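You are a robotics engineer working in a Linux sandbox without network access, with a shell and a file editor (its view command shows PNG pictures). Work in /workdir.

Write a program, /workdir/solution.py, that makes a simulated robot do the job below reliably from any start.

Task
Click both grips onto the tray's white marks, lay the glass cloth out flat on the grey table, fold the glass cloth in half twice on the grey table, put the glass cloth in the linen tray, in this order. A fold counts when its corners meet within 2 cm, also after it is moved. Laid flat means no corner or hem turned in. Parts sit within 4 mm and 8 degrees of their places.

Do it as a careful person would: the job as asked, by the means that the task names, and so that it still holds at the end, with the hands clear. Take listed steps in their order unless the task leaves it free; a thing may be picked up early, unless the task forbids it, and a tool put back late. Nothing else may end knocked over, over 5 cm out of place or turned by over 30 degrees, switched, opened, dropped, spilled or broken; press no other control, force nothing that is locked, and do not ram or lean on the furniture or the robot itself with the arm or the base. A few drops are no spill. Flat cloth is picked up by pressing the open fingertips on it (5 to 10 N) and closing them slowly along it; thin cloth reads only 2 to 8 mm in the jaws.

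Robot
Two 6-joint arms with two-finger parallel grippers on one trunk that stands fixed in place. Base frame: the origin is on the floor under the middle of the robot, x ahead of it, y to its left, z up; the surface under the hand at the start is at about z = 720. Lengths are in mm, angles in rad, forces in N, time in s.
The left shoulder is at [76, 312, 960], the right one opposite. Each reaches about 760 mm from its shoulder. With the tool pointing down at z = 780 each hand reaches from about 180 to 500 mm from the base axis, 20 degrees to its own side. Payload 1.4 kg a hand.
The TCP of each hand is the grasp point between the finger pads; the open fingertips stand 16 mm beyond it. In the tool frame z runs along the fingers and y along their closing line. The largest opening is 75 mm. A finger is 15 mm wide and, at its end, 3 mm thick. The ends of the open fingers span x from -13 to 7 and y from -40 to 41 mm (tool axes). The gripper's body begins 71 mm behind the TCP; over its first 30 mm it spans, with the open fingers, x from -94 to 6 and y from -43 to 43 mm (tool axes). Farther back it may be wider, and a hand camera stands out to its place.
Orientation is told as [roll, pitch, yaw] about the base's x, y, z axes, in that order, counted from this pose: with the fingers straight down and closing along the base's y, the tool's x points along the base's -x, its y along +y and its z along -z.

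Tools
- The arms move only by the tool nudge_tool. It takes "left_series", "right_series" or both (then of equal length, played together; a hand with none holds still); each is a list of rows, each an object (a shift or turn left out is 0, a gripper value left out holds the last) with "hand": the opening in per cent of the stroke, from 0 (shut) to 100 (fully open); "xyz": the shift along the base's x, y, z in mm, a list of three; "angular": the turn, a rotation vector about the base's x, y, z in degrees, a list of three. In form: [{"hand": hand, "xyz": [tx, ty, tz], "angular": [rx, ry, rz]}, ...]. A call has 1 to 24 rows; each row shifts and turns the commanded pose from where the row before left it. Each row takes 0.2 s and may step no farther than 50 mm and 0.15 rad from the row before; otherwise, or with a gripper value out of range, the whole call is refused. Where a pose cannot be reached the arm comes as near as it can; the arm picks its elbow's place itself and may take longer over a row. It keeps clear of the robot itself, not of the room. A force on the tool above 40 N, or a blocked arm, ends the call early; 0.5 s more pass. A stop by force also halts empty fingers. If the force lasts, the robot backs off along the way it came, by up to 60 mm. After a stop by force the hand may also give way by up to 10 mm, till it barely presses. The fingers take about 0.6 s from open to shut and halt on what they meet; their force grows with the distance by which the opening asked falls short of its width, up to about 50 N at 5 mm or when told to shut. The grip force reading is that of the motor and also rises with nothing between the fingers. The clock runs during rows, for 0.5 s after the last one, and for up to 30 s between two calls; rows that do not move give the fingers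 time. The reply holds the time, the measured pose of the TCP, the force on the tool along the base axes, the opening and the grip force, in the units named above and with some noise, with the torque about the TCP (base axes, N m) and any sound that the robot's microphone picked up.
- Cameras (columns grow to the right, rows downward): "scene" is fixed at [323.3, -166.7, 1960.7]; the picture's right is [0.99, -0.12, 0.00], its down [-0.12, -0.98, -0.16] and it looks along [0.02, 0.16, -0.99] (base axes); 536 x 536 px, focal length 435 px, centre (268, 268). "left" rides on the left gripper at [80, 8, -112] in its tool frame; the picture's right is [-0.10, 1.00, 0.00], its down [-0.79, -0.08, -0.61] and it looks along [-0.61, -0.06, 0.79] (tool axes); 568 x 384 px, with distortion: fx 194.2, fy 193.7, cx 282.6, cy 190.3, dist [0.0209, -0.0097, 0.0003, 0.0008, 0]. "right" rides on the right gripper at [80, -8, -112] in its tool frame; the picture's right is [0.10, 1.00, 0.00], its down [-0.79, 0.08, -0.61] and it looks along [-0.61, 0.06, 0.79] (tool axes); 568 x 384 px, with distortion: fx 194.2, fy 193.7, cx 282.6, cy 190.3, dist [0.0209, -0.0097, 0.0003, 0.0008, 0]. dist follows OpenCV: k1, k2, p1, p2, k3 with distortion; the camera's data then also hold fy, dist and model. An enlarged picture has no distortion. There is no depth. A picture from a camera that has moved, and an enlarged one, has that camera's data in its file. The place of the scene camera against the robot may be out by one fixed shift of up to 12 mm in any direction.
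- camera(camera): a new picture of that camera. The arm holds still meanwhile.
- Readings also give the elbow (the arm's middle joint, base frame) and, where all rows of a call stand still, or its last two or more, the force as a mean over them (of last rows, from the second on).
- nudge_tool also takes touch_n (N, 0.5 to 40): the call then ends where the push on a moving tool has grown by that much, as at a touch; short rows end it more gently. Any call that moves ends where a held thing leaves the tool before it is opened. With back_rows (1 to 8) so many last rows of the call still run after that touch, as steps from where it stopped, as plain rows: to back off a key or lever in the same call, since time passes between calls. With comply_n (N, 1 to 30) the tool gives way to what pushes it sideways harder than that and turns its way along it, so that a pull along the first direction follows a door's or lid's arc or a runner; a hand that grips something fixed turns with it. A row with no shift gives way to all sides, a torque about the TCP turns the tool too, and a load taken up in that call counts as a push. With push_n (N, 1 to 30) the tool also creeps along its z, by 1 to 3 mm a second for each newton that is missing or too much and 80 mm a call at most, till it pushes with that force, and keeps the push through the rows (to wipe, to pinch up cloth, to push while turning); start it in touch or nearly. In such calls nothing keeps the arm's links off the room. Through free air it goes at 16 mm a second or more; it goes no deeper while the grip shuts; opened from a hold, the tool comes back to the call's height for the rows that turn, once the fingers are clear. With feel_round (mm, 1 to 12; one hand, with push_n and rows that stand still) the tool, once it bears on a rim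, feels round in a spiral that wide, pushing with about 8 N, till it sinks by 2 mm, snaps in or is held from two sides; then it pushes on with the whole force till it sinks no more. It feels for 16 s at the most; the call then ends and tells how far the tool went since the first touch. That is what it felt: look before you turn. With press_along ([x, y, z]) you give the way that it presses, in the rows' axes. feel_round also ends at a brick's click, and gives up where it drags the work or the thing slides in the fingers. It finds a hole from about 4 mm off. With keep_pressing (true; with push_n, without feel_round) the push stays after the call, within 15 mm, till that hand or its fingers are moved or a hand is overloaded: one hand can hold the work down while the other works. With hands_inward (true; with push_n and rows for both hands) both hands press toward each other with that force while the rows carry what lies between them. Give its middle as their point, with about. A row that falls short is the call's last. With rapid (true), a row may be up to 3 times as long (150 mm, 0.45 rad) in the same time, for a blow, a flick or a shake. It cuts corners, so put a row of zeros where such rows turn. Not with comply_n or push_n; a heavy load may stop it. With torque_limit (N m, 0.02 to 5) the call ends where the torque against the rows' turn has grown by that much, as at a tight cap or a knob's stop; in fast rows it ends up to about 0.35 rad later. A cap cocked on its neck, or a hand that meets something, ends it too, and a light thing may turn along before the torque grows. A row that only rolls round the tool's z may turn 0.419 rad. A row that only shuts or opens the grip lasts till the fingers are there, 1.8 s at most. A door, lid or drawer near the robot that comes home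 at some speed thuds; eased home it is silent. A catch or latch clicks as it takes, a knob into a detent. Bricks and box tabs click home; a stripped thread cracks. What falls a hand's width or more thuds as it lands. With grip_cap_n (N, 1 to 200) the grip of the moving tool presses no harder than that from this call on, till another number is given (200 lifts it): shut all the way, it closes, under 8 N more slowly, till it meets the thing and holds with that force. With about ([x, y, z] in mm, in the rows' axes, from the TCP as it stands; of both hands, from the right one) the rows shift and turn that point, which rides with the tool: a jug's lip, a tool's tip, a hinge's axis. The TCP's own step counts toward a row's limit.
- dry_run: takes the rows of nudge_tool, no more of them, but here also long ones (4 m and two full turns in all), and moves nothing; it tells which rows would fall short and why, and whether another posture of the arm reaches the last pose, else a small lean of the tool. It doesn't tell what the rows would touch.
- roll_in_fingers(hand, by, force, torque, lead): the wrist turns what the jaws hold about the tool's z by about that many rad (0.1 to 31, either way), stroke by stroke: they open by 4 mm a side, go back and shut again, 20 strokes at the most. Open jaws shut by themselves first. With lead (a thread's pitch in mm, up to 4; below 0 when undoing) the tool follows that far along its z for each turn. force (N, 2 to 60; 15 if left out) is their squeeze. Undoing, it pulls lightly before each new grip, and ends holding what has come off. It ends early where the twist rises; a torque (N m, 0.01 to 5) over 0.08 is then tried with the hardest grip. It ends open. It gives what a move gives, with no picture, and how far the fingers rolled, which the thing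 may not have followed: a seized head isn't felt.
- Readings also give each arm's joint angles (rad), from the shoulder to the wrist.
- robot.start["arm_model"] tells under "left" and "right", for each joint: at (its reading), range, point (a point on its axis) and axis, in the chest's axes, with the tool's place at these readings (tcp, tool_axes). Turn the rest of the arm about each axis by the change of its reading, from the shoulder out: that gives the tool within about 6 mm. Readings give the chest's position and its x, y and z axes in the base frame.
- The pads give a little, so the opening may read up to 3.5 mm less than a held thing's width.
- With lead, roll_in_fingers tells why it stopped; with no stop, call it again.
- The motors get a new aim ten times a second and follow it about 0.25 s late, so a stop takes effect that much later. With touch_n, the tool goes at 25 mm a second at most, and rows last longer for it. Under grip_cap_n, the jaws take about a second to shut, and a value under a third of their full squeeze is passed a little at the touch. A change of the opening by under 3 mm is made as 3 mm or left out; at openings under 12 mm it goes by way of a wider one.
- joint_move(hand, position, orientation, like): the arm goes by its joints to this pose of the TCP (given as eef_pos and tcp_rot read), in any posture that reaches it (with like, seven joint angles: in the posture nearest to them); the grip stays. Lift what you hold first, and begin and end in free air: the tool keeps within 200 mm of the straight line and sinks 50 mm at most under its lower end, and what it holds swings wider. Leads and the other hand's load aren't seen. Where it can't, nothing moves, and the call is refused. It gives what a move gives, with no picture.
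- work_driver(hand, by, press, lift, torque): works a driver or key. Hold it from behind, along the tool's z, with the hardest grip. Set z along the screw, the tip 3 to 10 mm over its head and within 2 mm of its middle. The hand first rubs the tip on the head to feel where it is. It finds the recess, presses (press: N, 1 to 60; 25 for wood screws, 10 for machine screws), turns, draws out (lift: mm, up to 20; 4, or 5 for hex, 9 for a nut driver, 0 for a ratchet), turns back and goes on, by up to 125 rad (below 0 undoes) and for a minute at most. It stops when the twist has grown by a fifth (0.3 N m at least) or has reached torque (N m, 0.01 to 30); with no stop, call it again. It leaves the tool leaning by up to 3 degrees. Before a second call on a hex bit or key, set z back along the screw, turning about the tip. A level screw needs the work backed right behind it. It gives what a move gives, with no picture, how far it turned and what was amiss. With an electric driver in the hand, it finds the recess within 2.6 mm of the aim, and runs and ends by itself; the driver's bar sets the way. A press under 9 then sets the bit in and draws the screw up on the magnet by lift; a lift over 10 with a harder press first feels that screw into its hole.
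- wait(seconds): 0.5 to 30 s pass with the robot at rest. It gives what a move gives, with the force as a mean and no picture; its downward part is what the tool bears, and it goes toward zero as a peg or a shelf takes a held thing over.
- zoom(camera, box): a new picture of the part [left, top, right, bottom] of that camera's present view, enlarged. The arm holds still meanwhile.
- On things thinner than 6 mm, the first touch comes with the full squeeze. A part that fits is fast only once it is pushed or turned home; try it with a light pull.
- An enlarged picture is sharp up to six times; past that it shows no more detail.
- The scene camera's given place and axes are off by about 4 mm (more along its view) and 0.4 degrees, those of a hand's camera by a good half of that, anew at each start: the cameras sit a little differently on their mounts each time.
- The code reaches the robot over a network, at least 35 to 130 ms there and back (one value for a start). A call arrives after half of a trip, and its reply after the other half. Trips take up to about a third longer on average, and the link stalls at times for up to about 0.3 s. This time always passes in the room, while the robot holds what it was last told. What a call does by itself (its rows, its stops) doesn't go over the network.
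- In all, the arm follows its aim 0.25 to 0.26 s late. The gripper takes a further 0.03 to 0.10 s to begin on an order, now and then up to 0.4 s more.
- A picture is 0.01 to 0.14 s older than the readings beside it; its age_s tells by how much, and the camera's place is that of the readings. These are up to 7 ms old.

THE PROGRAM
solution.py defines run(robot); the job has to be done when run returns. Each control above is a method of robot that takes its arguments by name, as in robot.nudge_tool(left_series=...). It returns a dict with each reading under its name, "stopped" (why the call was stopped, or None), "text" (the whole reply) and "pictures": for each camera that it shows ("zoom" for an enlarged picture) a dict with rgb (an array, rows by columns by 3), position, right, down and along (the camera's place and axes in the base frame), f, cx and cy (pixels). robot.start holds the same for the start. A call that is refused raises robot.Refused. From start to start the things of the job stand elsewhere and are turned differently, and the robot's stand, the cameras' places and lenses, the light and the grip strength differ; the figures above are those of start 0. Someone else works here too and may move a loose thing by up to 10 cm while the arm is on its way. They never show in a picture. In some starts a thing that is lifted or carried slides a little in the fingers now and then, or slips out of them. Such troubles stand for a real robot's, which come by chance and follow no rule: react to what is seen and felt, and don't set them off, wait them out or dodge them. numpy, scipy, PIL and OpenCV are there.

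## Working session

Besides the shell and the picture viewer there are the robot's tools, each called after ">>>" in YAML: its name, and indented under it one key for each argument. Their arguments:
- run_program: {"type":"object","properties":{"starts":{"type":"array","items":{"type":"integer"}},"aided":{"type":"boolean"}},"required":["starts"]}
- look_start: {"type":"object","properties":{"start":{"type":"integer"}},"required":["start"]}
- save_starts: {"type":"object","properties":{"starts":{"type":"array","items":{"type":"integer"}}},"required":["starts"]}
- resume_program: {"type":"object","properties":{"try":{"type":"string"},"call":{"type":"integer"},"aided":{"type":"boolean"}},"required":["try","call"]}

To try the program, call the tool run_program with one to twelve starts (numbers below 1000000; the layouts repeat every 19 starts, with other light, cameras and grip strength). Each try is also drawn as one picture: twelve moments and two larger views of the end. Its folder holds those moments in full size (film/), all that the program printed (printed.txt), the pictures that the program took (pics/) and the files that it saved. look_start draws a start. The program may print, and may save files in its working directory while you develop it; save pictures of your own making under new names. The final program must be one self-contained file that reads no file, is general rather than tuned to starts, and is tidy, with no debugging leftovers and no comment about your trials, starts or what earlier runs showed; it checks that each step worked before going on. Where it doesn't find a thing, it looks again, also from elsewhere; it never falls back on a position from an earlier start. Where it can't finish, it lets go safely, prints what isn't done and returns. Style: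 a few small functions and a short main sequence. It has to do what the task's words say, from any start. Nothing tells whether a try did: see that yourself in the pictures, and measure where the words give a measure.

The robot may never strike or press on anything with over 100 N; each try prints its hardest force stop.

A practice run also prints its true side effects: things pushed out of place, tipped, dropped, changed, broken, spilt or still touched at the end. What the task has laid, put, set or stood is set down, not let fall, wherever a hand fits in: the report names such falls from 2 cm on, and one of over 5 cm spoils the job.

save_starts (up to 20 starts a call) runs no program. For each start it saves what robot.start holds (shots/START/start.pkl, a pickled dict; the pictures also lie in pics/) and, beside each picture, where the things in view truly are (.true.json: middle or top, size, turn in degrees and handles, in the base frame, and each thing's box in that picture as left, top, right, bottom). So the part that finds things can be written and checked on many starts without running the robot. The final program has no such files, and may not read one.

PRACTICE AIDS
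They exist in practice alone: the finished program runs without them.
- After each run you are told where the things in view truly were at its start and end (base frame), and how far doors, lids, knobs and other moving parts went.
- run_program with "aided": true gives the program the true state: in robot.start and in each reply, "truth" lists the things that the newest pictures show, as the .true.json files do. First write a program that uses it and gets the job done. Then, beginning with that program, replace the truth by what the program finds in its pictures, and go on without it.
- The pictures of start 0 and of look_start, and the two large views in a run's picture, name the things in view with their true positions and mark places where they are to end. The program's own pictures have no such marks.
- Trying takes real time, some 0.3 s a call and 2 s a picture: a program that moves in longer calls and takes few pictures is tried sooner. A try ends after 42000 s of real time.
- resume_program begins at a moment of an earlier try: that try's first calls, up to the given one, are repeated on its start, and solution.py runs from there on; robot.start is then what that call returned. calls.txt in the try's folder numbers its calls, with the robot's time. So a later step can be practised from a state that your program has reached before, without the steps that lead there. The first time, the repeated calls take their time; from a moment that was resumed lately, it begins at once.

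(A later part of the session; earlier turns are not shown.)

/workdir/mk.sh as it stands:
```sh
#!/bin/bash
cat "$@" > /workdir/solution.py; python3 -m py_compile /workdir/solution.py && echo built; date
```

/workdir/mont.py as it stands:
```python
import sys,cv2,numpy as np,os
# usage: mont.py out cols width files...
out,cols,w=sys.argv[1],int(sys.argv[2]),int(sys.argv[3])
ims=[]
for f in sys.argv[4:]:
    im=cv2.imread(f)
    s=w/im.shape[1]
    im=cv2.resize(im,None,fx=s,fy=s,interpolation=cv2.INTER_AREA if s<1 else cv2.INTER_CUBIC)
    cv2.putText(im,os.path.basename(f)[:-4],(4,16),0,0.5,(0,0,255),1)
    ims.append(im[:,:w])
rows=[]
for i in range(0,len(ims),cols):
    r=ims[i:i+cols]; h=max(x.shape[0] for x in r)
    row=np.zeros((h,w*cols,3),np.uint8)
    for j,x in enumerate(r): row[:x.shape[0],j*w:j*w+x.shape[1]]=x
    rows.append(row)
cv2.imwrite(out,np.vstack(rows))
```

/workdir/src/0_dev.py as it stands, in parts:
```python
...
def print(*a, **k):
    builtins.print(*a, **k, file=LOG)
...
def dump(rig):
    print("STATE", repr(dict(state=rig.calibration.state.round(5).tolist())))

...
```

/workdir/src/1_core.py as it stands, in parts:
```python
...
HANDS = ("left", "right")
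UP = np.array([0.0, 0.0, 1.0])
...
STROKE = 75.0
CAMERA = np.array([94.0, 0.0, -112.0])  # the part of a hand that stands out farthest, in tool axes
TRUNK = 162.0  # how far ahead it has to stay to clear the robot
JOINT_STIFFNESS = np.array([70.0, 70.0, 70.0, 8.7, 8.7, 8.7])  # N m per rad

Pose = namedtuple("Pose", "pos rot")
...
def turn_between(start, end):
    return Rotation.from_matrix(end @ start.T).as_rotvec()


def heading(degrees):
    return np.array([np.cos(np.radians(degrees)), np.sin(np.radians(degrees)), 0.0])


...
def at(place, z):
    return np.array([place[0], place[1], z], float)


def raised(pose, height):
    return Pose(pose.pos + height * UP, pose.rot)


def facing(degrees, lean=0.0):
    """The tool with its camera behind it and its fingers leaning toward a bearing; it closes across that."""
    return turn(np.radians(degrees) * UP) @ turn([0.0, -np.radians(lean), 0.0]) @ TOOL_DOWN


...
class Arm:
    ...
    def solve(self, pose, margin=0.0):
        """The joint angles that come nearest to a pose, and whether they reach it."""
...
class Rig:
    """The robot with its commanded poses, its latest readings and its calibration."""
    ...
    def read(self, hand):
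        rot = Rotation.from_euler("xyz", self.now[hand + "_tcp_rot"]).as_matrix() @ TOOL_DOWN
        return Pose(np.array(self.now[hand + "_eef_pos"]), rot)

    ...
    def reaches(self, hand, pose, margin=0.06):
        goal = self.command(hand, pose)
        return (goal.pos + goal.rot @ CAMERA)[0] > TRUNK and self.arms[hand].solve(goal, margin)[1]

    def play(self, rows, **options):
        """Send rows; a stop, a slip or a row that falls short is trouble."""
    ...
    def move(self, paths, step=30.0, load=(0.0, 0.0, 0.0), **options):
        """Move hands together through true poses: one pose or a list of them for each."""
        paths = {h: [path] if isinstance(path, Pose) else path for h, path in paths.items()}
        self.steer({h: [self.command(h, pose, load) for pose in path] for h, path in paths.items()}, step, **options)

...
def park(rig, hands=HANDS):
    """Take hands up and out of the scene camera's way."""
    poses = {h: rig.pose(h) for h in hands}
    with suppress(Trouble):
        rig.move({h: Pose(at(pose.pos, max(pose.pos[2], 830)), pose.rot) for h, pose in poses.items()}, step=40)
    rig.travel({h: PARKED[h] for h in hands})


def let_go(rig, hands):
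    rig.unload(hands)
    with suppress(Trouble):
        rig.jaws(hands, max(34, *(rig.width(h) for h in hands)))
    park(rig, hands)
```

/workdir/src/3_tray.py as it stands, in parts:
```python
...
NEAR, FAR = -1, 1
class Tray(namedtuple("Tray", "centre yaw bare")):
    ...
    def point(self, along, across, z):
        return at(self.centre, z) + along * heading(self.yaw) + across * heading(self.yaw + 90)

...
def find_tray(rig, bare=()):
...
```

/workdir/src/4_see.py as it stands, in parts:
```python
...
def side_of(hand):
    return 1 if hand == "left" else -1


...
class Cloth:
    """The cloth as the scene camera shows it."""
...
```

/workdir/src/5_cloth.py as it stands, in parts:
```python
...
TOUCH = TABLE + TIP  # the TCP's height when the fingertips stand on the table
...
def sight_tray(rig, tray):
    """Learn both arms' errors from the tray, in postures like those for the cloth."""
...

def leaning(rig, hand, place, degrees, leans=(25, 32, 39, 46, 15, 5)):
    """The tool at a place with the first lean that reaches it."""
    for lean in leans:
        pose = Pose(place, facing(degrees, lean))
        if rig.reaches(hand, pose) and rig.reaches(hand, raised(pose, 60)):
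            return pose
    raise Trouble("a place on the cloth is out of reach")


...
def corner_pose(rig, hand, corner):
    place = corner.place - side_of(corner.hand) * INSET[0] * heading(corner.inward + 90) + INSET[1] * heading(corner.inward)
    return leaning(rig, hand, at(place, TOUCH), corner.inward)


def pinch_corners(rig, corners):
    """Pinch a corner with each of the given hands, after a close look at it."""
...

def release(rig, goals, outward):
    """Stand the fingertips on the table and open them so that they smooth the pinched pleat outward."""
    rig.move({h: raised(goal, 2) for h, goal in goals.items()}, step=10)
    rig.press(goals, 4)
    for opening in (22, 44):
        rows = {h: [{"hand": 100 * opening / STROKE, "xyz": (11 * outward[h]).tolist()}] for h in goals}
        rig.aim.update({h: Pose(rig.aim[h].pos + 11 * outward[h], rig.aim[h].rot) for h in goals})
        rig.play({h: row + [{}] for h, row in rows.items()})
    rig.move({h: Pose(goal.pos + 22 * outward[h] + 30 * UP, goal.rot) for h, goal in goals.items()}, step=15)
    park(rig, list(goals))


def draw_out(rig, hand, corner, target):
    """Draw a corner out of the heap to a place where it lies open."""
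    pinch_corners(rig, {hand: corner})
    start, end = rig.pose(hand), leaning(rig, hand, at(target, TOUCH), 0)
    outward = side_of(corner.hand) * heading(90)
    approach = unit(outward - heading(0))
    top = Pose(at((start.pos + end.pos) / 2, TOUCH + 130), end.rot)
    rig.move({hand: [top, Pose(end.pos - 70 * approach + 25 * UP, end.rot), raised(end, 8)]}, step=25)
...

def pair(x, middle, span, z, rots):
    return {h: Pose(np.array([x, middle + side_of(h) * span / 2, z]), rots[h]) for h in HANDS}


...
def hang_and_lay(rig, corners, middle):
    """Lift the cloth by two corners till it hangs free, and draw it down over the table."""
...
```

```bash
cd /workdir; for s in 0 9 17; do echo == $s; grep -v "locate\|STATE\|   tray" runs/021_start$s/log.txt | cut -c1-260; done; python3 mont.py m.png 3 520 runs/021_start{0,9,17}/d006_cloth.png runs/021_start9/pics/05*_{left,right}.png
```

```text
== 0
   TRUE cloth [[434, -154, 721], [576, -178, 721], [482, -300, 743], [325, -360, 722]] 0.3 784.0 01,12,23,30,02,13: [144.  155.6 169.4 233.1 155.3 310. ] {}
   corners [(0.9, [324, -364], -30, 'right', True), (0.89, [434, -159], -24, 'left', True), (0.66, [417, -201], -18, 'right', True)]
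   close right [(0.96, [-18.8, -81.4], -12, 'left', True), (0.87, [-5.2, -9.3], -21, 'left', True), (0.65, [-20.0, -50.7], -21, 'right', True)]
   pinch right off [-2.2 -0.6 -2.2] tilt [-0.7 -0.8] drift -0.5 F [-0.1, 0.2, 12.9] w 2.8
   widths [2.8]
   TRUE cloth [[366, 79, 721], [581, -83, 722], [493, -272, 724], [306, -372, 722]] 0.61 763.0 01,12,23,30,02,13: [269.2 208.5 212.1 455.  373.3 398.9] {}
   corners [(0.95, [364, 75], -6, 'left', True), (0.93, [306, -376], -18, 'right', True)]
   close left [(0.91, [2.0, -9.6], -3, 'left', True)]
   close right [(0.94, [-7.8, -9.5], -18, 'right', True)]
   note: 70.8 ["right hand out of reach, approached as far as the arm can: row 6 (row 6: the arm would meet the robot's body; short by 4.0 mm and 0.017 rad)"]
   note: 73.3 ["right hand out of reach, approached as far as the arm can: row 1 (row 1: the arm would meet the robot's body; short by 25.0 mm and 0.0 rad)"]
   TRUE cloth [[354, 93, 721], [583, -81, 722], [490, -266, 722], [294, -369, 722]] 0.65 758.0 01,12,23,30,02,13: [287.6 207.1 221.4 465.9 383.9 408. ] {}
   corners [(1.0, [295, -372], -18, 'right', True), (0.95, [355, 91], -18, 'left', True)]
== 9
   TRUE cloth [[484, -204, 721], [626, -228, 721], [532, -350, 743], [375, -410, 722]] 0.3 784.0 01,12,23,30,02,13: [144.  155.6 169.4 233.1 155.3 310. ] {}
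   corners [(0.93, [362, -411], -30, 'right', True), (0.9, [473, -204], -24, 'left', True)]
   close right [(0.95, [-17.8, -76.5], -12, 'left', True), (0.86, [-3.7, -5.5], -21, 'left', True), (0.65, [-18.2, -46.0], -21, 'right', True)]
   pinch right off [-1.6  0.2  0.3] tilt [ 0.3 -0.3] drift -2.6 F [-0.5, 0.2, 11.5] w 2.9
   widths [2.6]
   TRUE cloth [[374, -4, 732], [619, -136, 721], [534, -315, 723], [356, -456, 722]] 0.61 759.0 01,12,23,30,02,13: [278.5 198.2 227.1 452.5 349.9 414.2] {}
   corners [(0.92, [343, -457], 0, 'right', True), (0.87, [369, -13], 0, 'left', True)]
   close left []
   TRUE cloth [[374, -4, 732], [619, -136, 721], [534, -315, 723], [356, -456, 722]] 0.61 759.0 01,12,23,30,02,13: [278.5 198.2 227.1 452.5 349.9 414.2] {}
   corners [(0.92, [343, -457], 0, 'right', True), (0.87, [369, -13], 0, 'left', True)]
== 17
   TRUE cloth [[384, -54, 721], [526, -78, 721], [432, -200, 743], [275, -260, 722]] 0.3 784.0 01,12,23,30,02,13: [144.  155.6 169.4 233.1 155.3 310. ] {}
   corners [(0.94, [395, -63], -24, 'left', True), (0.9, [283, -267], -36, 'right', True), (0.64, [378, -108], -18, 'right', True), (0.61, [537, -88], -126, 'left', False)]
   close right [(0.93, [-18.7, -78.6], -18, 'left', True), (0.91, [-6.9, -9.9], -18, 'left', True)]
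   pinch right off [-1.3 -1.2 -1.3] tilt [-0.7 -1.6] drift -1.9 F [-1.2, -0.3, 13.2] w 2.4
   widths [2.2]
   TRUE cloth [[356, 130, 721], [473, 52, 721], [442, -167, 722], [270, -267, 722]] 0.45 765.0 01,12,23,30,02,13: [140.6 221.2 199.  406.2 309.2 378.1] {}
   corners [(0.98, [370, 124], -6, 'left', True), (0.9, [276, -276], -24, 'right', True)]
   close left [(0.89, [6.0, -5.2], -6, 'left', True)]
   close right [(0.93, [-6.0, -5.7], -21, 'right', True)]
   note: 65.0 ["right hand out of reach, approached as far as the arm can: row 2 (row 2: the arm would meet the robot's body; short by 13.0 mm and 0.017 rad)"]
   TRUE cloth [[356, 130, 721], [473, 52, 721], [442, -167, 722], [270, -267, 722]] 0.45 765.0 01,12,23,30,02,13: [140.6 221.2 199.  406.2 309.2 378.1] {}
   corners [(0.98, [370, 124], -6, 'left', True), (0.93, [276, -276], -24, 'right', True)][ WARN:0@0.049] global loadsave.cpp:275 findDecoder imread_('runs/021_start9/pics/05*_right.png'): can't open/read file: check file path/integrity
Traceback (most recent call last):
  File "/workdir/mont.py", line 7, in <module>
    s=w/im.shape[1]
        ^^^^^^^^
AttributeError: 'NoneType' object has no attribute 'shape'
```

View /workdir/m.png

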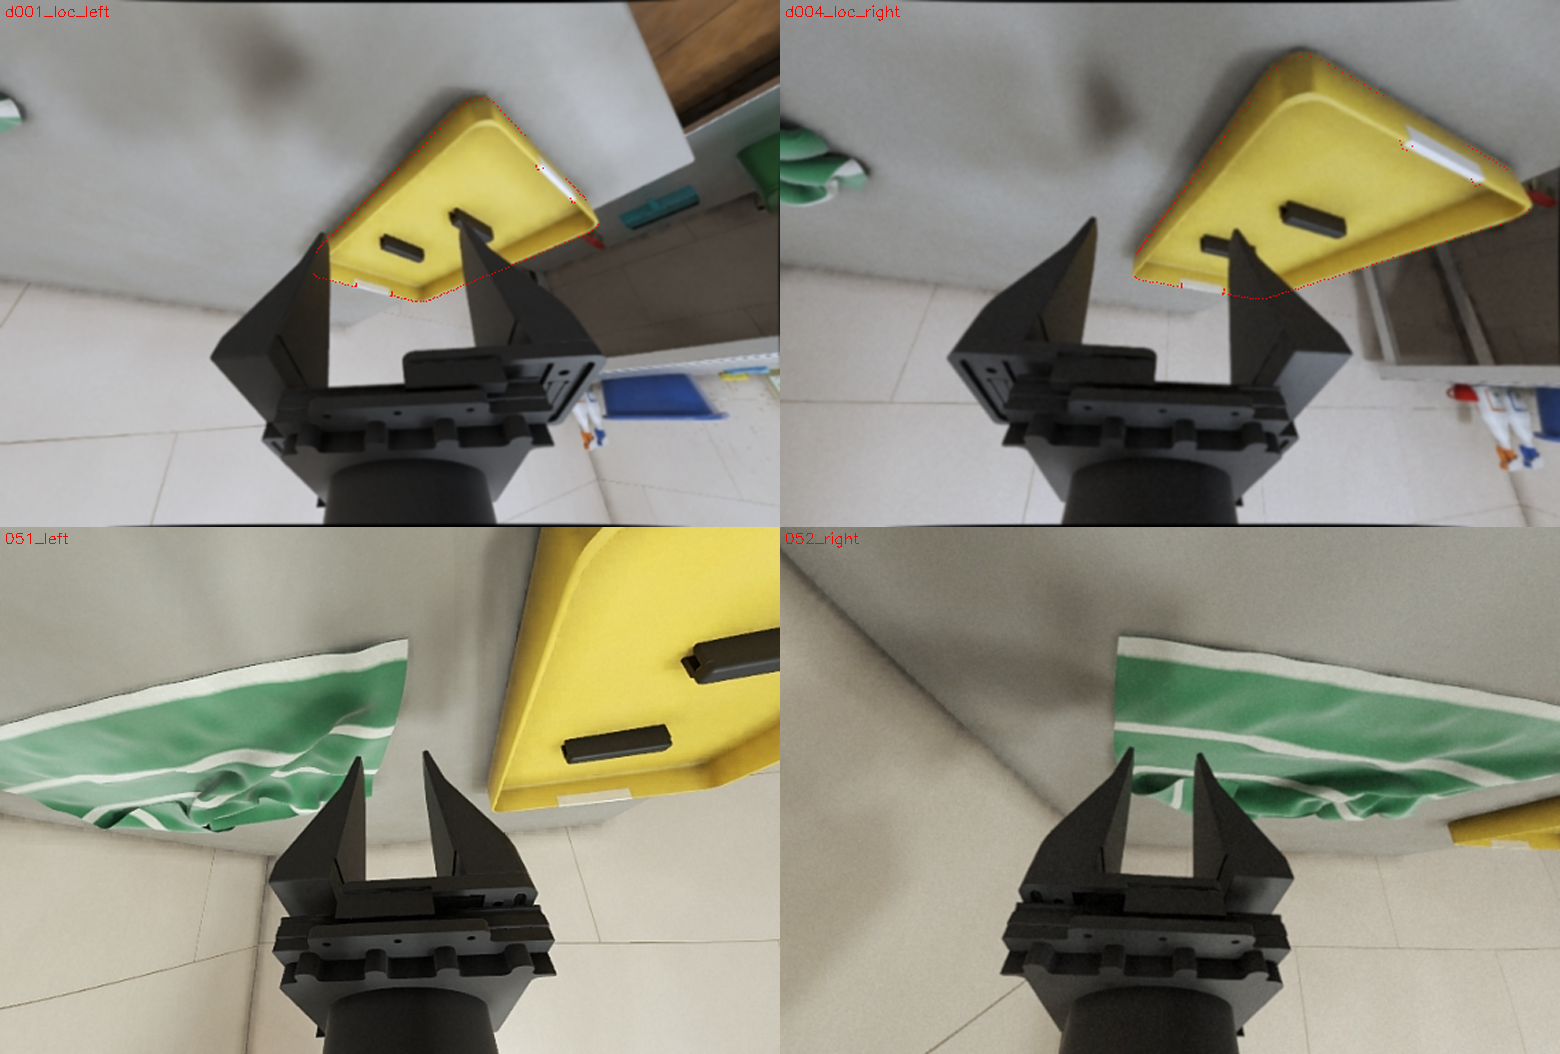

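```bash
cd /workdir; python3 mont.py m.png 3 420 runs/021_start{0,9,17}/d006_cloth.png $(ls runs/021_start9/pics/*_left.png | tail -1) runs/021_start0/d007_cloth.png
```

```text
(no output)
```

View /workdir/m.png

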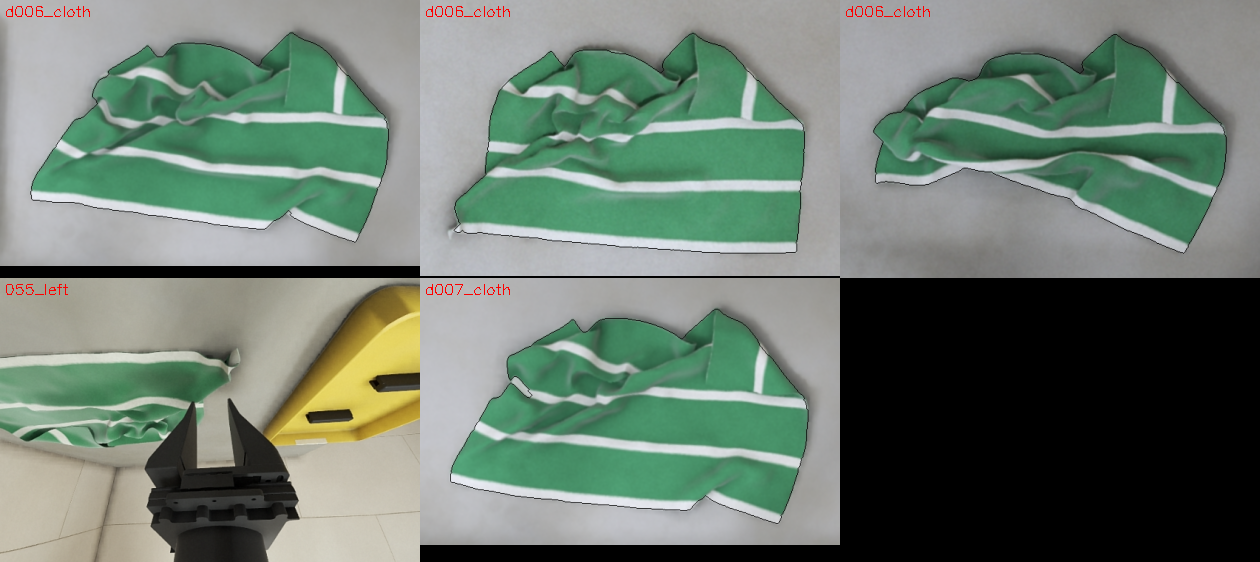

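```bash
cd /workdir; cat > dev/k2.py <<'E'

def run(robot):
    rig = Rig(robot)
    park(rig)
    hand = "right"
    for z, y in ((725, -100), (725, -330), (790, -100)):
        for deg in (-90, -45, 0, 45, 90):
            out = []
            for lean in (-25, 0, 12, 25, 40):
                low, high = 150, 340
                for _ in range(5):
                    x = (low + high) / 2
                    goal = Pose(np.array([x, y, z], float), facing(deg, lean))
                    mid = Pose(np.array([400, y, 800.0]), facing(deg, lean))
                    rows = [{"xyz": (b.pos - a.pos).tolist(), "angular": np.degrees(turn_between(a.rot, b.rot)).tolist()} for a, b in ((rig.aim[hand], mid), (mid, goal))]
                    text = robot.dry_run(right_series=rows)["text"]
                    if "row 2" in text: low = x; why = text
                    else: high = x
                out.append(f"{lean}: {high:.0f}{'' if 'body' in why else '?'}")
            print(z, y, deg, " | ".join(out))
E
./mk.sh src/1_core.py src/0_dev.py src/2_vision.py dev/k2.py; python3 - <<'E'
import cv2,glob
im=cv2.imread(sorted(glob.glob('/workdir/runs/021_start9/pics/*_left.png'))[-1])
cv2.imwrite('/workdir/m.png',cv2.resize(im[70:170,240:360],None,fx=6,fy=6,interpolation=cv2.INTER_CUBIC))
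E
```

```text
built
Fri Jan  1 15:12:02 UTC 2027
```

>>> run_program:
  starts: [0]
  aided: true

```text
start 0: the program ran to its end; ended at 49 s after 377 calls; force stops 0; side effects: none; picture: runs/022_start0/film.png
truly, at the start (base frame, mm): linen tray middle [442.0, 261.0, 740.0], turned -90.0 degrees; tray grip middle [393.0, 281.0, 736.0], turned -90.0 degrees; tray grip middle [492.0, 241.0, 736.0], turned -90.0 degrees; glass cloth middle [489.0, -268.0, 738.0], its own corners [[434.0, -154.0, 721.0], [576.0, -178.0, 721.0], [482.0, -300.0, 743.0], [325.0, -360.0, 722.0]], 30% lying open; grey table top [597.0, -61.0, 720.0], turned -90.0 degrees; linen tray top [442.0, 261.0, 725.0], turned 0.0 degrees
truly, at the end (base frame, mm): linen tray middle [442.0, 261.0, 740.0], turned -90.0 degrees; tray grip middle [393.0, 281.0, 736.0], turned -90.0 degrees; tray grip middle [492.0, 241.0, 736.0], turned -90.0 degrees; glass cloth middle [489.0, -268.0, 738.0], its own corners [[434.0, -154.0, 721.0], [576.0, -178.0, 721.0], [482.0, -300.0, 743.0], [325.0, -360.0, 722.0]], 30% lying open; grey table top [597.0, -61.0, 720.0], turned -90.0 degrees; linen tray top [442.0, 261.0, 725.0], turned 0.0 degrees
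```

View /workdir/m.png

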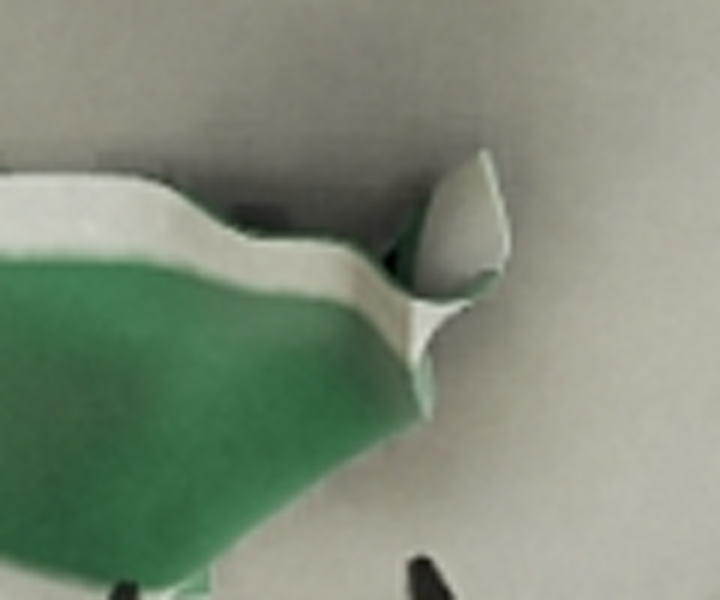

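```bash
cd /workdir; cat runs/022_start0/log.txt; python3 - <<'E'
import json,glob
for i in range(19):
    t=json.load(open(glob.glob(f'/workdir/shots/{i}/pics/*scene*.true.json')[0]))['things']
    c=[x for x in t if x['name']=='glass cloth'][0]; tr=[x for x in t if x['name']=='linen tray' and 'centre' in x][0]; tb=[x for x in t if x['name']=='grey table'][0]
    print(i,c['own_corners'][0][:2],tr['centre'][:2],tr['yaw']+90,'wall',tb['top'][1]-475,'near',tb['top'][0]-390, end=' || ' if i%2==0 else '\n')
E
```

```text
725 -100 -90 -25: 245? | 0: 340? | 12: 156? | 25: 156? | 40: 156?
725 -100 -45 -25: 186 | 0: 251 | 12: 269 | 25: 281 | 40: 257
725 -100 0 -25: 156 | 0: 269 | 12: 292 | 25: 310 | 40: 292
725 -100 45 -25: 156 | 0: 239 | 12: 251 | 25: 269 | 40: 245
725 -100 90 -25: 203 | 0: 227 | 12: 227 | 25: 227 | 40: 227
725 -330 -90 -25: 215 | 0: 227 | 12: 227 | 25: 227 | 40: 227
725 -330 -45 -25: 186 | 0: 251 | 12: 269 | 25: 281 | 40: 257
725 -330 0 -25: 162 | 0: 269 | 12: 292 | 25: 310 | 40: 292
725 -330 45 -25: 168 | 0: 239 | 12: 251 | 25: 269 | 40: 245
725 -330 90 -25: 209 | 0: 227 | 12: 227 | 25: 227 | 40: 304?
790 -100 -90 -25: 245? | 0: 340? | 12: 156? | 25: 156? | 40: 156?
790 -100 -45 -25: 198 | 0: 215 | 12: 221 | 25: 275 | 40: 287
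790 -100 0 -25: 156 | 0: 168 | 12: 186 | 25: 310 | 40: 322
790 -100 45 -25: 156 | 0: 215 | 12: 221 | 25: 263 | 40: 275
790 -100 90 -25: 227 | 0: 227 | 12: 227 | 25: 227 | 40: 227
0 [434.0, -154.0] [442.0, 261.0] 0.0 wall -536.0 near 207.0 || 1 [434.0, -154.0] [440.0, 248.0] -1.0 wall -536.0 near 207.0
2 [384.0, -104.0] [405.0, 291.0] 10.0 wall -486.0 near 157.0 || 3 [434.0, -104.0] [454.0, 299.0] -3.0 wall -486.0 near 207.0
4 [384.0, -154.0] [390.0, 259.0] 1.0 wall -536.0 near 157.0 || 5 [434.0, -154.0] [447.0, 250.0] -9.0 wall -536.0 near 207.0
6 [384.0, -54.0] [392.0, 369.0] -1.0 wall -436.0 near 157.0 || 7 [384.0, -104.0] [392.0, 319.0] -1.0 wall -486.0 near 157.0
8 [434.0, -154.0] [446.0, 254.0] 3.0 wall -536.0 near 207.0 || 9 [484.0, -204.0] [505.0, 218.0] -2.0 wall -586.0 near 257.0
10 [384.0, -54.0] [401.0, 353.0] -2.0 wall -436.0 near 157.0 || 11 [384.0, -104.0] [392.0, 298.0] 4.0 wall -486.0 near 157.0
12 [484.0, -154.0] [499.0, 259.0] -5.0 wall -536.0 near 257.0 || 13 [384.0, -54.0] [394.0, 358.0] -4.0 wall -436.0 near 157.0
14 [434.0, -154.0] [449.0, 234.0] 6.0 wall -536.0 near 207.0 || 15 [434.0, -154.0] [442.0, 255.0] 1.0 wall -536.0 near 207.0
16 [384.0, -54.0] [400.0, 364.0] -4.0 wall -436.0 near 157.0 || 17 [384.0, -54.0] [397.0, 372.0] -1.0 wall -436.0 near 157.0
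18 [434.0, -154.0] [442.0, 273.0] 0.0 wall -536.0 near 207.0 || 
```

```bash
cd /workdir; grep -l "robot's body" runs/01[4-8]*/log.txt runs/01[4-8]*/printed.txt; grep -h "   tray" runs/01[6-8]*/log.txt | awk '{print $2,$3,$4}' | sort | uniq | head -30; grep -h "press\|   in \|tray \[" runs/017_start4/log.txt | head -12
```

```text
[305.3 218.1] -1.03
[305.4 218.1] -1.05
[305.5 218.1] -1.06
[305.6 218. ]
[305.7 218. ]
[305.7 218.1] -1.07
[305.9 218.1] -1.06
[306.2 218.1] -1.34
[380. 384.6] -1.13
[380.1 384.5] -1.1
[382. 248.6] -1.59
[382.2 249.5] -1.33
[382.9 263.2] 0.74
[382.9 263.3] 0.71
[383. 263.4] 0.73
[383. 263.9] 1.02
[383.1 263.2] 0.81
[383.2 263.2] 0.81
[383.2 263.3] 0.81
[385.8 220.9] -2.31
[389.4 216.2] -3.05
[390. 243.8] -8.37
[390.2 245.6] -8.24
[392. 362.2] -4.27
[392. 362.4] -4.14
[394.7 228.4] 5.97
[394.7 231.2] 6.01
[394.7 383.1] -1.29
[396. 361.9] -3.98
[396.1 360.8] -4.29
   tray [383.1 263.2] 0.81 677 [([390.0, 259.0, 740.0], 1.0)]
   TRUE grip  in tray [-50.7  19.9] [725.0, 747.0] yaw 0.0 tilt 0 tray [390.0, 259.0] 1.0
   TRUE grip  in tray [ 49.7 -19.9] [725.0, 747.0] yaw 0.0 tilt 0 tray [390.0, 259.0] 1.0
   TRUE grip over in tray [-163.    -1.2] [764.0, 786.0] yaw 0.0 tilt 0 tray [390.0, 259.0] 1.0
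press 8 t=25.3 left [220.3 261.  767.8] lag [ 9.  -4.3  6. ] [-1.4 -1.5 -0. ] F [-1.1 -0.3 12.4] w 13.3
   TRUE grip pressed in tray [-163.     0.8] [748.0, 771.0] yaw 0.0 tilt 1 tray [390.0, 259.0] 1.0
press 12 t=26.2 left [219.7 261.  767. ] lag [13.4 -7.6  8.2] [-2.5 -2.2 -0. ] F [ 0.1 -1.5 12.8] w 13.3
   TRUE grip pressed in tray [-163.     0.8] [748.0, 770.0] yaw 0.0 tilt 0 tray [390.0, 259.0] 1.0
   tray [382.9 263.2] 0.74 684 [([390.0, 259.0, 740.0], 1.0)]
   TRUE grip  in tray [-163.     0.8] [748.0, 770.0] yaw 0.0 tilt 0 tray [390.0, 259.0] 1.0
   TRUE grip  in tray [ 49.7 -19.9] [725.0, 747.0] yaw 0.0 tilt 0 tray [390.0, 259.0] 1.0
   TRUE grip over in tray [-163.     0.8] [748.0, 770.0] yaw 0.0 tilt 0 tray [390.0, 259.0] 1.0
```

```bash
cd /workdir
python3 - <<'E'
p='src/1_core.py'; s=open(p).read()
s=s.replace('''        return (goal.pos + goal.rot @ CAMERA)[0] > TRUNK and self.arms[hand].solve(goal, margin)[1]
''','''        overhang = 42 * max(0.0, -goal.rot[0, 0]) + 105 * min(goal.rot[0, 2], 0.55)
        return goal.pos[0] - overhang > TRUNK and self.arms[hand].solve(goal, margin)[1]
''')
s=s.replace('''CAMERA = np.array([94.0, 0.0, -112.0])  # the part of a hand that stands out farthest, in tool axes
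TRUNK = 162.0  # how far ahead it has to stay to clear the robot
''','''TRUNK = 238.0  # how far ahead an upright wrist has to stay to clear the robot
''')
open(p,'w').write(s)
p='src/5_cloth.py'; s=open(p).read()
s=s.replace("leans=(25, 32, 39, 46, 15, 5)","leans=(25, 32, 39, 46, 15, 5, -5, -15)")
old=s[s.index("def release("):s.index("def pair(")]
new='''def release(rig, goals, outward):
    """Open the fingers just over the table, away from the cloth's middle, so that the pinched pleat falls flat."""
    rig.move({h: raised(goal, 5) for h, goal in goals.items()}, step=10)
    rows = {h: [{"hand": 100 * opening / STROKE, "xyz": (7 * outward[h]).tolist()} for opening in (14, 28, 42)] + [{}] for h in goals}
    rig.aim.update({h: Pose(rig.aim[h].pos + 21 * outward[h], rig.aim[h].rot) for h in goals})
    rig.play(rows)
    rig.move({h: Pose(goal.pos + 24 * outward[h] + 40 * UP, goal.rot) for h, goal in goals.items()}, step=15)
    park(rig, list(goals))


def draw_out(rig, hand, corner, target):
    """Draw a corner low over the table to another place."""
    pinch_corners(rig, {hand: corner})
    end = leaning(rig, hand, at(target, TOUCH), 0)
    rig.move({hand: raised(end, 12)}, step=20)
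    release(rig, {hand: end}, {hand: side_of(corner.hand) * heading(90)})


'''
s=s.replace(old,new)
open(p,'w').write(s)
E
cat > dev/s2.py <<'E'

def spread_once(rig, middle):
    cs = Cloth(rig).corners()
    corners = {h: [c for c in cs if c.hand == h and c.hemmed][0] for h in HANDS}
    try:
        corner_pose(rig, "left", corners["left"])
    except Trouble:
        draw_out(rig, "right", corners["left"], corners["left"].place + 130 * heading(corners["left"].inward + 135))
        return spread_once(rig, middle)
    hang_and_lay(rig, corners, middle)

def run(robot):
    rig = Rig(robot)
    park(rig)
    tray = find_tray(rig, (NEAR, FAR))
    sight_tray(rig, tray)
    middle = min(0, tray.point(0, -125, 0)[1] - 295)
    try:
        spread_once(rig, middle)
    except (Trouble, IndexError) as t:
        builtins.print("FAILED", t)
        let_go(rig, HANDS)
    Cloth(rig).corners()
    dump(rig)
E
cat > b.sh <<'E'
#!/bin/bash
./mk.sh src/1_core.py src/0_dev.py src/2_vision.py src/3_tray.py src/4_see.py src/5_cloth.py "$@"
E
cat > lg.sh <<'E'
#!/bin/bash
for r in runs/$1_*; do echo == $r; grep -v "locate\|STATE\|   tray\|$2XXX" $r/log.txt | sed 's/01,12,23,30,02,13://; s/TRUE cloth/T/' | cut -c1-${W:-210}; done
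E
chmod +x b.sh lg.sh; ./b.sh dev/s2.py
```

```text
built
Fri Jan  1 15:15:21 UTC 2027
```

>>> run_program:
  starts: [0,9,17,4]
  aided: true

```text
start 0: the program ran to its end; ended at 76 s after 51 calls; force stops 0; side effects: none; picture: runs/023_start0/film.png
truly, at the start (base frame, mm): linen tray middle [442.0, 261.0, 740.0], turned -90.0 degrees; tray grip middle [393.0, 281.0, 736.0], turned -90.0 degrees; tray grip middle [492.0, 241.0, 736.0], turned -90.0 degrees; glass cloth middle [489.0, -268.0, 738.0], its own corners [[434.0, -154.0, 721.0], [576.0, -178.0, 721.0], [482.0, -300.0, 743.0], [325.0, -360.0, 722.0]], 30% lying open; grey table top [597.0, -61.0, 720.0], turned -90.0 degrees; linen tray top [442.0, 261.0, 725.0], turned 0.0 degrees
truly, at the end (base frame, mm): linen tray middle [442.0, 261.0, 740.0], turned -90.0 degrees; tray grip middle [393.0, 281.0, 736.0], turned -90.0 degrees; tray grip middle [492.0, 241.0, 736.0], turned -90.0 degrees; glass cloth middle [444.0, -116.0, 723.0], its own corners [[420.0, 86.0, 721.0], [561.0, 134.0, 735.0], [629.0, -335.0, 721.0], [304.0, -376.0, 725.0]], 81% lying open; grey table top [597.0, -61.0, 720.0], turned -90.0 degrees; linen tray top [442.0, 261.0, 725.0], turned 0.0 degrees

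start 9: the program ran to its end; ended at 98 s after 63 calls; force stops 0; side effects: none; picture: runs/023_start9/film.png
truly, at the start (base frame, mm): linen tray middle [505.0, 218.0, 740.0], turned -92.0 degrees; tray grip middle [456.0, 240.0, 736.0], turned -92.0 degrees; tray grip middle [555.0, 196.0, 736.0], turned -92.0 degrees; glass cloth middle [539.0, -318.0, 738.0], its own corners [[484.0, -204.0, 721.0], [626.0, -228.0, 721.0], [532.0, -350.0, 743.0], [375.0, -410.0, 722.0]], 30% lying open; grey table top [647.0, -111.0, 720.0], turned -90.0 degrees; linen tray top [505.0, 218.0, 725.0], turned -2.0 degrees
truly, at the end (base frame, mm): linen tray middle [505.0, 218.0, 740.0], turned -92.0 degrees; tray grip middle [456.0, 240.0, 736.0], turned -92.0 degrees; tray grip middle [555.0, 196.0, 736.0], turned -92.0 degrees; glass cloth middle [471.0, -197.0, 724.0], its own corners [[325.0, 57.0, 721.0], [628.0, 32.0, 721.0], [579.0, -452.0, 721.0], [317.0, -427.0, 721.0]], 86% lying open; grey table top [647.0, -111.0, 720.0], turned -90.0 degrees; linen tray top [505.0, 218.0, 725.0], turned -2.0 degrees

start 17: the program ran to its end; ended at 72 s after 51 calls; force stops 0; side effects: none; picture: runs/023_start17/film.png
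truly, at the start (base frame, mm): linen tray middle [397.0, 372.0, 740.0], turned -91.0 degrees; tray grip middle [348.0, 393.0, 736.0], turned -91.0 degrees; tray grip middle [447.0, 351.0, 736.0], turned -91.0 degrees; glass cloth middle [439.0, -168.0, 738.0], its own corners [[384.0, -54.0, 721.0], [526.0, -78.0, 721.0], [432.0, -200.0, 743.0], [275.0, -260.0, 722.0]], 30% lying open; grey table top [547.0, 39.0, 720.0], turned -90.0 degrees; linen tray top [397.0, 372.0, 725.0], turned -1.0 degrees
truly, at the end (base frame, mm): linen tray middle [397.0, 372.0, 740.0], turned -91.0 degrees; tray grip middle [348.0, 393.0, 736.0], turned -91.0 degrees; tray grip middle [447.0, 351.0, 736.0], turned -91.0 degrees; glass cloth middle [434.0, 2.0, 724.0], its own corners [[431.0, 184.0, 721.0], [539.0, 244.0, 721.0], [636.0, -194.0, 721.0], [312.0, -267.0, 721.0]], 79% lying open; grey table top [547.0, 39.0, 720.0], turned -90.0 degrees; linen tray top [397.0, 372.0, 725.0], turned -1.0 degrees

start 4: the program ran to its end; ended at 36 s after 26 calls; force stops 0; side effects: none; picture: runs/023_start4/film.png
truly, at the start (base frame, mm): linen tray middle [390.0, 259.0, 740.0], turned -89.0 degrees; tray grip middle [339.0, 278.0, 736.0], turned -89.0 degrees; tray grip middle [440.0, 240.0, 736.0], turned -89.0 degrees; glass cloth middle [439.0, -268.0, 738.0], its own corners [[384.0, -154.0, 721.0], [526.0, -178.0, 721.0], [432.0, -300.0, 743.0], [275.0, -360.0, 722.0]], 30% lying open; grey table top [547.0, -61.0, 720.0], turned -90.0 degrees; linen tray top [390.0, 259.0, 725.0], turned 1.0 degrees
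truly, at the end (base frame, mm): linen tray middle [390.0, 259.0, 740.0], turned -89.0 degrees; tray grip middle [339.0, 278.0, 736.0], turned -89.0 degrees; tray grip middle [440.0, 240.0, 736.0], turned -89.0 degrees; glass cloth middle [439.0, -268.0, 738.0], its own corners [[384.0, -154.0, 721.0], [526.0, -178.0, 721.0], [432.0, -300.0, 743.0], [275.0, -360.0, 722.0]], 30% lying open; grey table top [547.0, -61.0, 720.0], turned -90.0 degrees; linen tray top [390.0, 259.0, 725.0], turned 1.0 degrees
FAILED a place is out of reach
```

```bash
cd /workdir; ./lg.sh 023 corners; python3 mont.py m.png 3 500 $(for s in 0 9 17; do ls runs/023_start$s/d*_cloth.png | tail -1; done) runs/023_start9/d006_cloth.png $(ls runs/023_start0/pics/*_left.png | tail -1) $(ls runs/023_start9/pics/*_right.png | tail -1)
```

```text
== runs/023_start0
   T [[434, -154, 721], [576, -178, 721], [482, -300, 743], [325, -360, 722]] 0.3 784.0  [144.  155.6 169.4 233.1 155.3 310. ] {}
   corners [(0.9, [324, -364], -30, 'right', True), (0.89, [434, -159], -24, 'left', True), (0.66, [417, -201], -18, 'right', True)]
   close left [(0.93, [-1.2, -100.0], -33, 'left', True), (0.9, [1.7, -19.0], -18, 'left', True), (0.66, [-10.8, -67.7], -12, 'right', True)]
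   close right [(0.94, [-6.2, -9.7], -30, 'right', True)]
   pinch left off [  7.7 -12.3   4.3] tilt [-0.6 -2. ] drift -8.7 F [-0.8, 1.0, 15.6] w 3.9
   pinch right off [-3.3 -0.  -1.9] tilt [-0.3 -0.2] drift -0.4 F [-1.1, 0.0, 12.8] w 2.5
   widths [3.9, 2.5]
   span 394.0 396.3 [5.2, -4.6, 1.3] [4.8, 1.4, 0.1]
   span 406.0 408.6 [13.0, -7.3, 2.5] [3.7, 0.6, 0.5]
   span 418.0 414.7 [12.5, -7.9, 3.7] [6.0, 0.0, 2.9]
   span 430.0 421.7 [14.3, -6.7, 4.8] [-6.9, 2.4, -2.2]
   span 442.0 427.9 [5.8, -5.4, 1.7] [-3.5, 2.3, -1.8]
hung 687 t=60.9 left [ 675.    52.6 1051. ] lag [ -1.6 -11.6  -5.1] [-0.4  0.8 -1.6] F [ 5.8 -5.4  1.7] w 3.9
hung 687 t=60.9 right [ 686.6 -375.4 1073.6] lag [-1.4  9.6 -0.6] [0.8 0.1 1.2] F [-3.5  2.3 -1.8] w 2.5
laid t=67.7 left [346.2  41.5 742.6] lag [ 27.9 -17.8  17.4] [-4.  -5.9  1. ] F [ 2.9 -2.1  4.2] w 3.9
laid t=67.7 right [ 329.3 -375.2  743.9] lag [-0.3  5.3  0.1] [ 1.5 -0.2  0.2] F [2.4 1.4 1.2] w 2.5
   T [[420, 86, 721], [561, 134, 735], [629, -335, 721], [304, -376, 725]] 0.81 742.0  [149.6 474.1 327.6 476.4 470.  571.2] {}
   corners [(0.97, [563, 132], -174, 'right', False), (0.94, [629, -337], -174, 'left', False), (0.91, [302, -378], 6, 'right', True), (0.89, [389, 128], -66, 'left', True)]
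== runs/023_start17
   T [[384, -54, 721], [526, -78, 721], [432, -200, 743], [275, -260, 722]] 0.3 784.0  [144.  155.6 169.4 233.1 155.3 310. ] {}
   corners [(0.94, [395, -63], -24, 'left', True), (0.9, [283, -267], -36, 'right', True), (0.64, [378, -108], -18, 'right', True), (0.61, [537, -88], -126, 'left', False)]
   close left [(0.95, [-4.1, -79.1], -18, 'left', True), (0.93, [7.6, -7.2], -18, 'left', True), (0.73, [-6.0, -49.1], -18, 'right', True)]
   close right [(0.92, [-6.2, -9.7], -30, 'right', True)]
   pinch left off [ 0.7 -1.9  3.5] tilt [ 0.4 -0.1] drift -2.1 F [-1.5, 1.4, 15.1] w 1.6
   pinch right off [-1.9 -1.7 -0.6] tilt [-0.9 -1.2] drift -1.1 F [0.8, -0.2, 10.3] w 2.8
   widths [1.6, 2.6]
   span 394.0 389.4 [10.7, -3.7, 3.3] [-5.0, 0.2, -0.9]
   span 406.0 398.0 [5.9, -2.6, 1.9] [14.3, 1.9, 3.8]
   span 418.0 408.8 [14.2, -4.5, 4.2] [-4.9, -0.1, -2.5]
   span 430.0 418.6 [14.9, -4.0, 4.5] [-3.0, -0.8, -1.5]
   span 442.0 424.6 [5.3, -2.4, 1.3] [-13.4, 0.1, -5.5]
hung 717 t=57.0 left [ 716.4  156.6 1063.2] lag [ -2.2 -10.3  -9. ] [-0.1  1.3 -1.4] F [ 5.3 -2.4  1.3] w 1.6
hung 717 t=57.0 right [ 719.2 -268.1 1071.5] lag [ 0.8  9.4 -4.2] [0.5 0.5 0.8] F [-13.4   0.1  -5.5] w 2.8
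laid t=63.8 left [336.6 153.  742.1] lag [ 7.1 -8.3 -0.2] [-1.1 -0.8 -0.8] F [ 1.7 -1.5  1.1] w 1.6
laid t=63.8 right [ 336.7 -265.3  745.8] lag [6.4 5.8 0. ] [ 1.2 -1.1  0.4] F [ 2.9  0.4 -3.6] w 2.9
   T [[431, 184, 721], [539, 244, 721], [636, -194, 721], [312, -267, 721]] 0.79 754.0  [123.5 448.6 332.1 466.4 430.  559.2] {}
   corners [(0.92, [648, -205], -168, 'left', False), (0.89, [552, 234], -174, 'right', False), (0.8, [322, -277], 12, 'right', True), (0.63, [484, 235], -90, 'right', False)]
== runs/023_start4
   T [[384, -154, 721], [526, -178, 721], [432, -300, 743], [275, -360, 722]] 0.3 784.0  [144.  155.6 169.4 233.1 155.3 310. ] {}
   corners [(0.93, [373, -153], -18, 'left', True), (0.9, [266, -358], -30, 'right', True), (0.79, [359, -195], -18, 'right', True)]
   note: 28.6 ["left hand out of reach, approached as far as the arm can: row 23 (row 23: the arm can't take that pose from this posture; short by 18.0 mm and 0.017 r"]
   T [[384, -154, 721], [526, -178, 721], [432, -300, 743], [275, -360, 722]] 0.3 784.0  [144.  155.6 169.4 233.1 155.3 310. ] {}
   corners [(0.93, [373, -153], -18, 'left', True), (0.9, [266, -358], -30, 'right', True), (0.79, [359, -195], -18, 'right', True)]
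== runs/023_start9
   T [[484, -204, 721], [626, -228, 721], [532, -350, 743], [375, -410, 722]] 0.3 784.0  [144.  155.6 169.4 233.1 155.3 310. ] {}
   corners [(0.93, [362, -411], -30, 'right', True), (0.9, [473, -204], -24, 'left', True)]
   close right [(0.96, [-18.6, -75.3], -12, 'left', True), (0.86, [-5.6, -6.1], -18, 'left', True), (0.65, [-18.8, -44.7], -21, 'right', True)]
   pinch right off [-0.1  0.  -0.1] tilt [-0.1 -0.6] drift -2.4 F [-0.8, 0.6, 13.0] w 2.4
   widths [2.4]
   T [[430, -55, 721], [607, -140, 721], [537, -342, 726], [373, -414, 722]] 0.45 762.0  [196.4 213.8 179.2 363.5 306.3 360.3] {}
   corners [(0.92, [361, -414], -30, 'right', True), (0.85, [420, -50], -12, 'left', True), (0.67, [499, -60], -138, 'right', False)]
   close left [(0.78, [2.5, -9.5], 0, 'left', True)]
   close right [(0.91, [-5.2, -6.9], -27, 'right', True)]
   pinch left off [-0.1 -1.8  3.9] tilt [ 0.5 -0.6] drift -3.2 F [0.2, -1.1, 13.2] w 2.6
   pinch right off [-0.5 -0.2  0.9] tilt [-0.5 -0.8] drift -1.9 F [-0.3, -0.1, 12.9] w 2.6
   widths [2.6, 2.6]
   span 394.0 389.8 [9.1, -7.2, 2.7] [-6.0, 2.3, -3.4]
   span 406.0 401.1 [7.4, -5.8, 2.8] [-8.9, 3.8, -2.9]
   span 418.0 409.1 [6.5, -5.6, 2.9] [-5.0, 1.7, -2.4]
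   span 430.0 413.3 [2.4, -3.0, 1.0] [-3.4, 2.6, -1.8]
hung 637 t=83.6 left [ 634.4    7.9 1065.8] lag [-1.7 -8.5 -7.1] [-0.1  0.5 -1. ] F [ 2.4 -3.   1. ] w 2.6
hung 637 t=83.6 right [ 636.  -405.4 1072.3] lag [-0.2  7.9 -2. ] [0.7 0.4 1. ] F [-3.4  2.6 -1.8] w 2.6
laid t=89.1 left [330.2   6.7 744.7] lag [ 2.2 -3.7  2. ] [-0.8 -0.8 -0.3] F [ 2.4 -3.2 -2.2] w 2.6
laid t=89.1 right [ 326.8 -405.1  745.5] lag [-1.   2.3  1.6] [ 0.6 -0.5  0.1] F [ 1.7 -0.4  1.1] w 2.6
   T [[325, 57, 721], [628, 32, 721], [579, -452, 721], [317, -427, 721]] 0.86 750.0  [304.  486.5 263.2 484.1 568.9 554.4] {}
   corners [(0.95, [618, 33], -180, 'right', False), (0.92, [313, 63], -6, 'left', True), (0.89, [299, -420], 0, 'right', True), (0.78, [482, 62], -96, 'left', True), (0.62, [412, 70], -96, 'right', True)]
```

View /workdir/m.png

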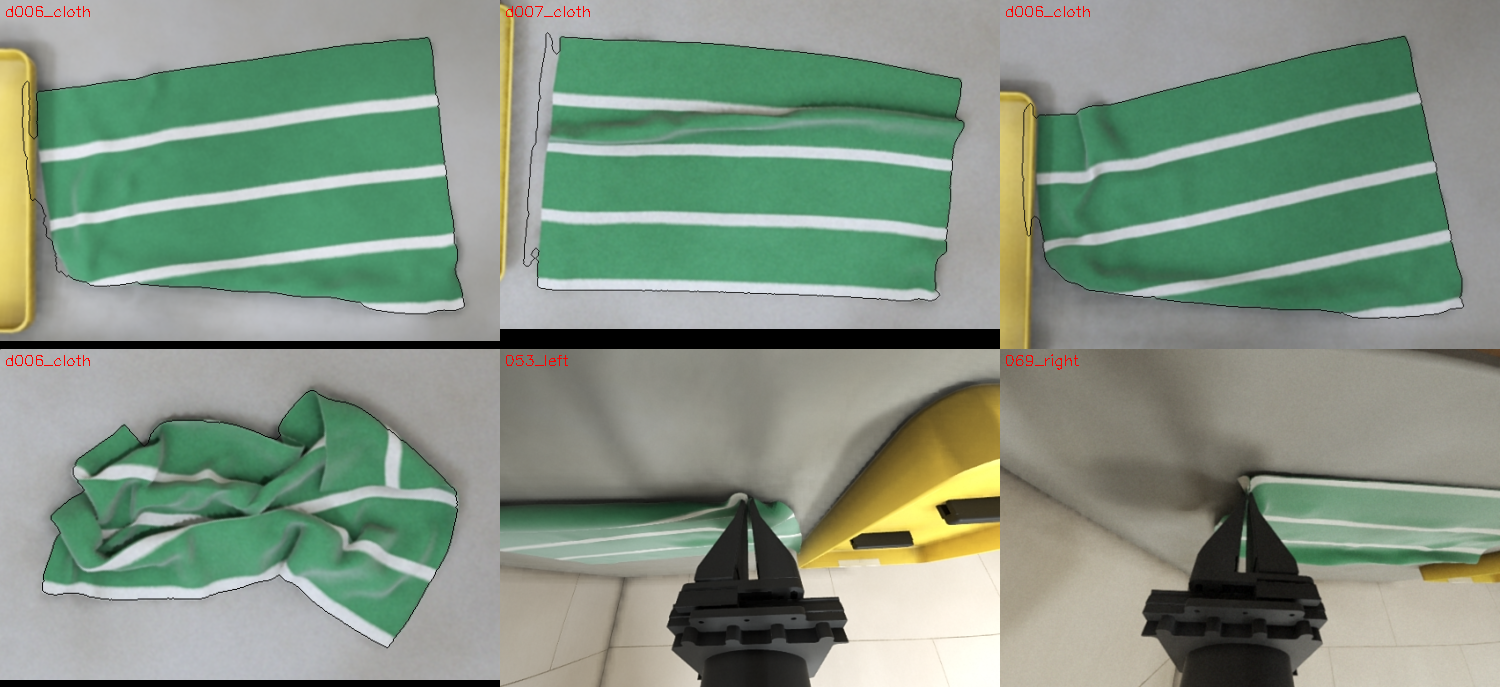

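```bash
cd /workdir; ls runs/023_start9/film | tr '\n' ' '; python3 - <<'E'
import cv2,glob,numpy as np
ims=[cv2.imread(sorted(glob.glob(f'/workdir/runs/{r}/pics/*_scene.png'))[-1]) for r in ('023_start9','019_start9')]
out=[cv2.resize(i[130:350,90:310],None,fx=2.5,fy=2.5,interpolation=cv2.INTER_CUBIC) for i in ims]
f=sorted(glob.glob('/workdir/runs/023_start9/film/*'))
x=cv2.imread(f[9]); out.append(cv2.resize(x,(int(x.shape[1]*550/x.shape[0]),550)))
cv2.imwrite('/workdir/m.png',np.hstack(out))
E
```

```text
00_0s.png 01_8s.png 02_21s.png 03_28s.png 04_40s.png 05_45s.png 06_60s.png 07_67s.png 08_80s.png 09_84s.png 10_97s.png 11_98s.png 
```

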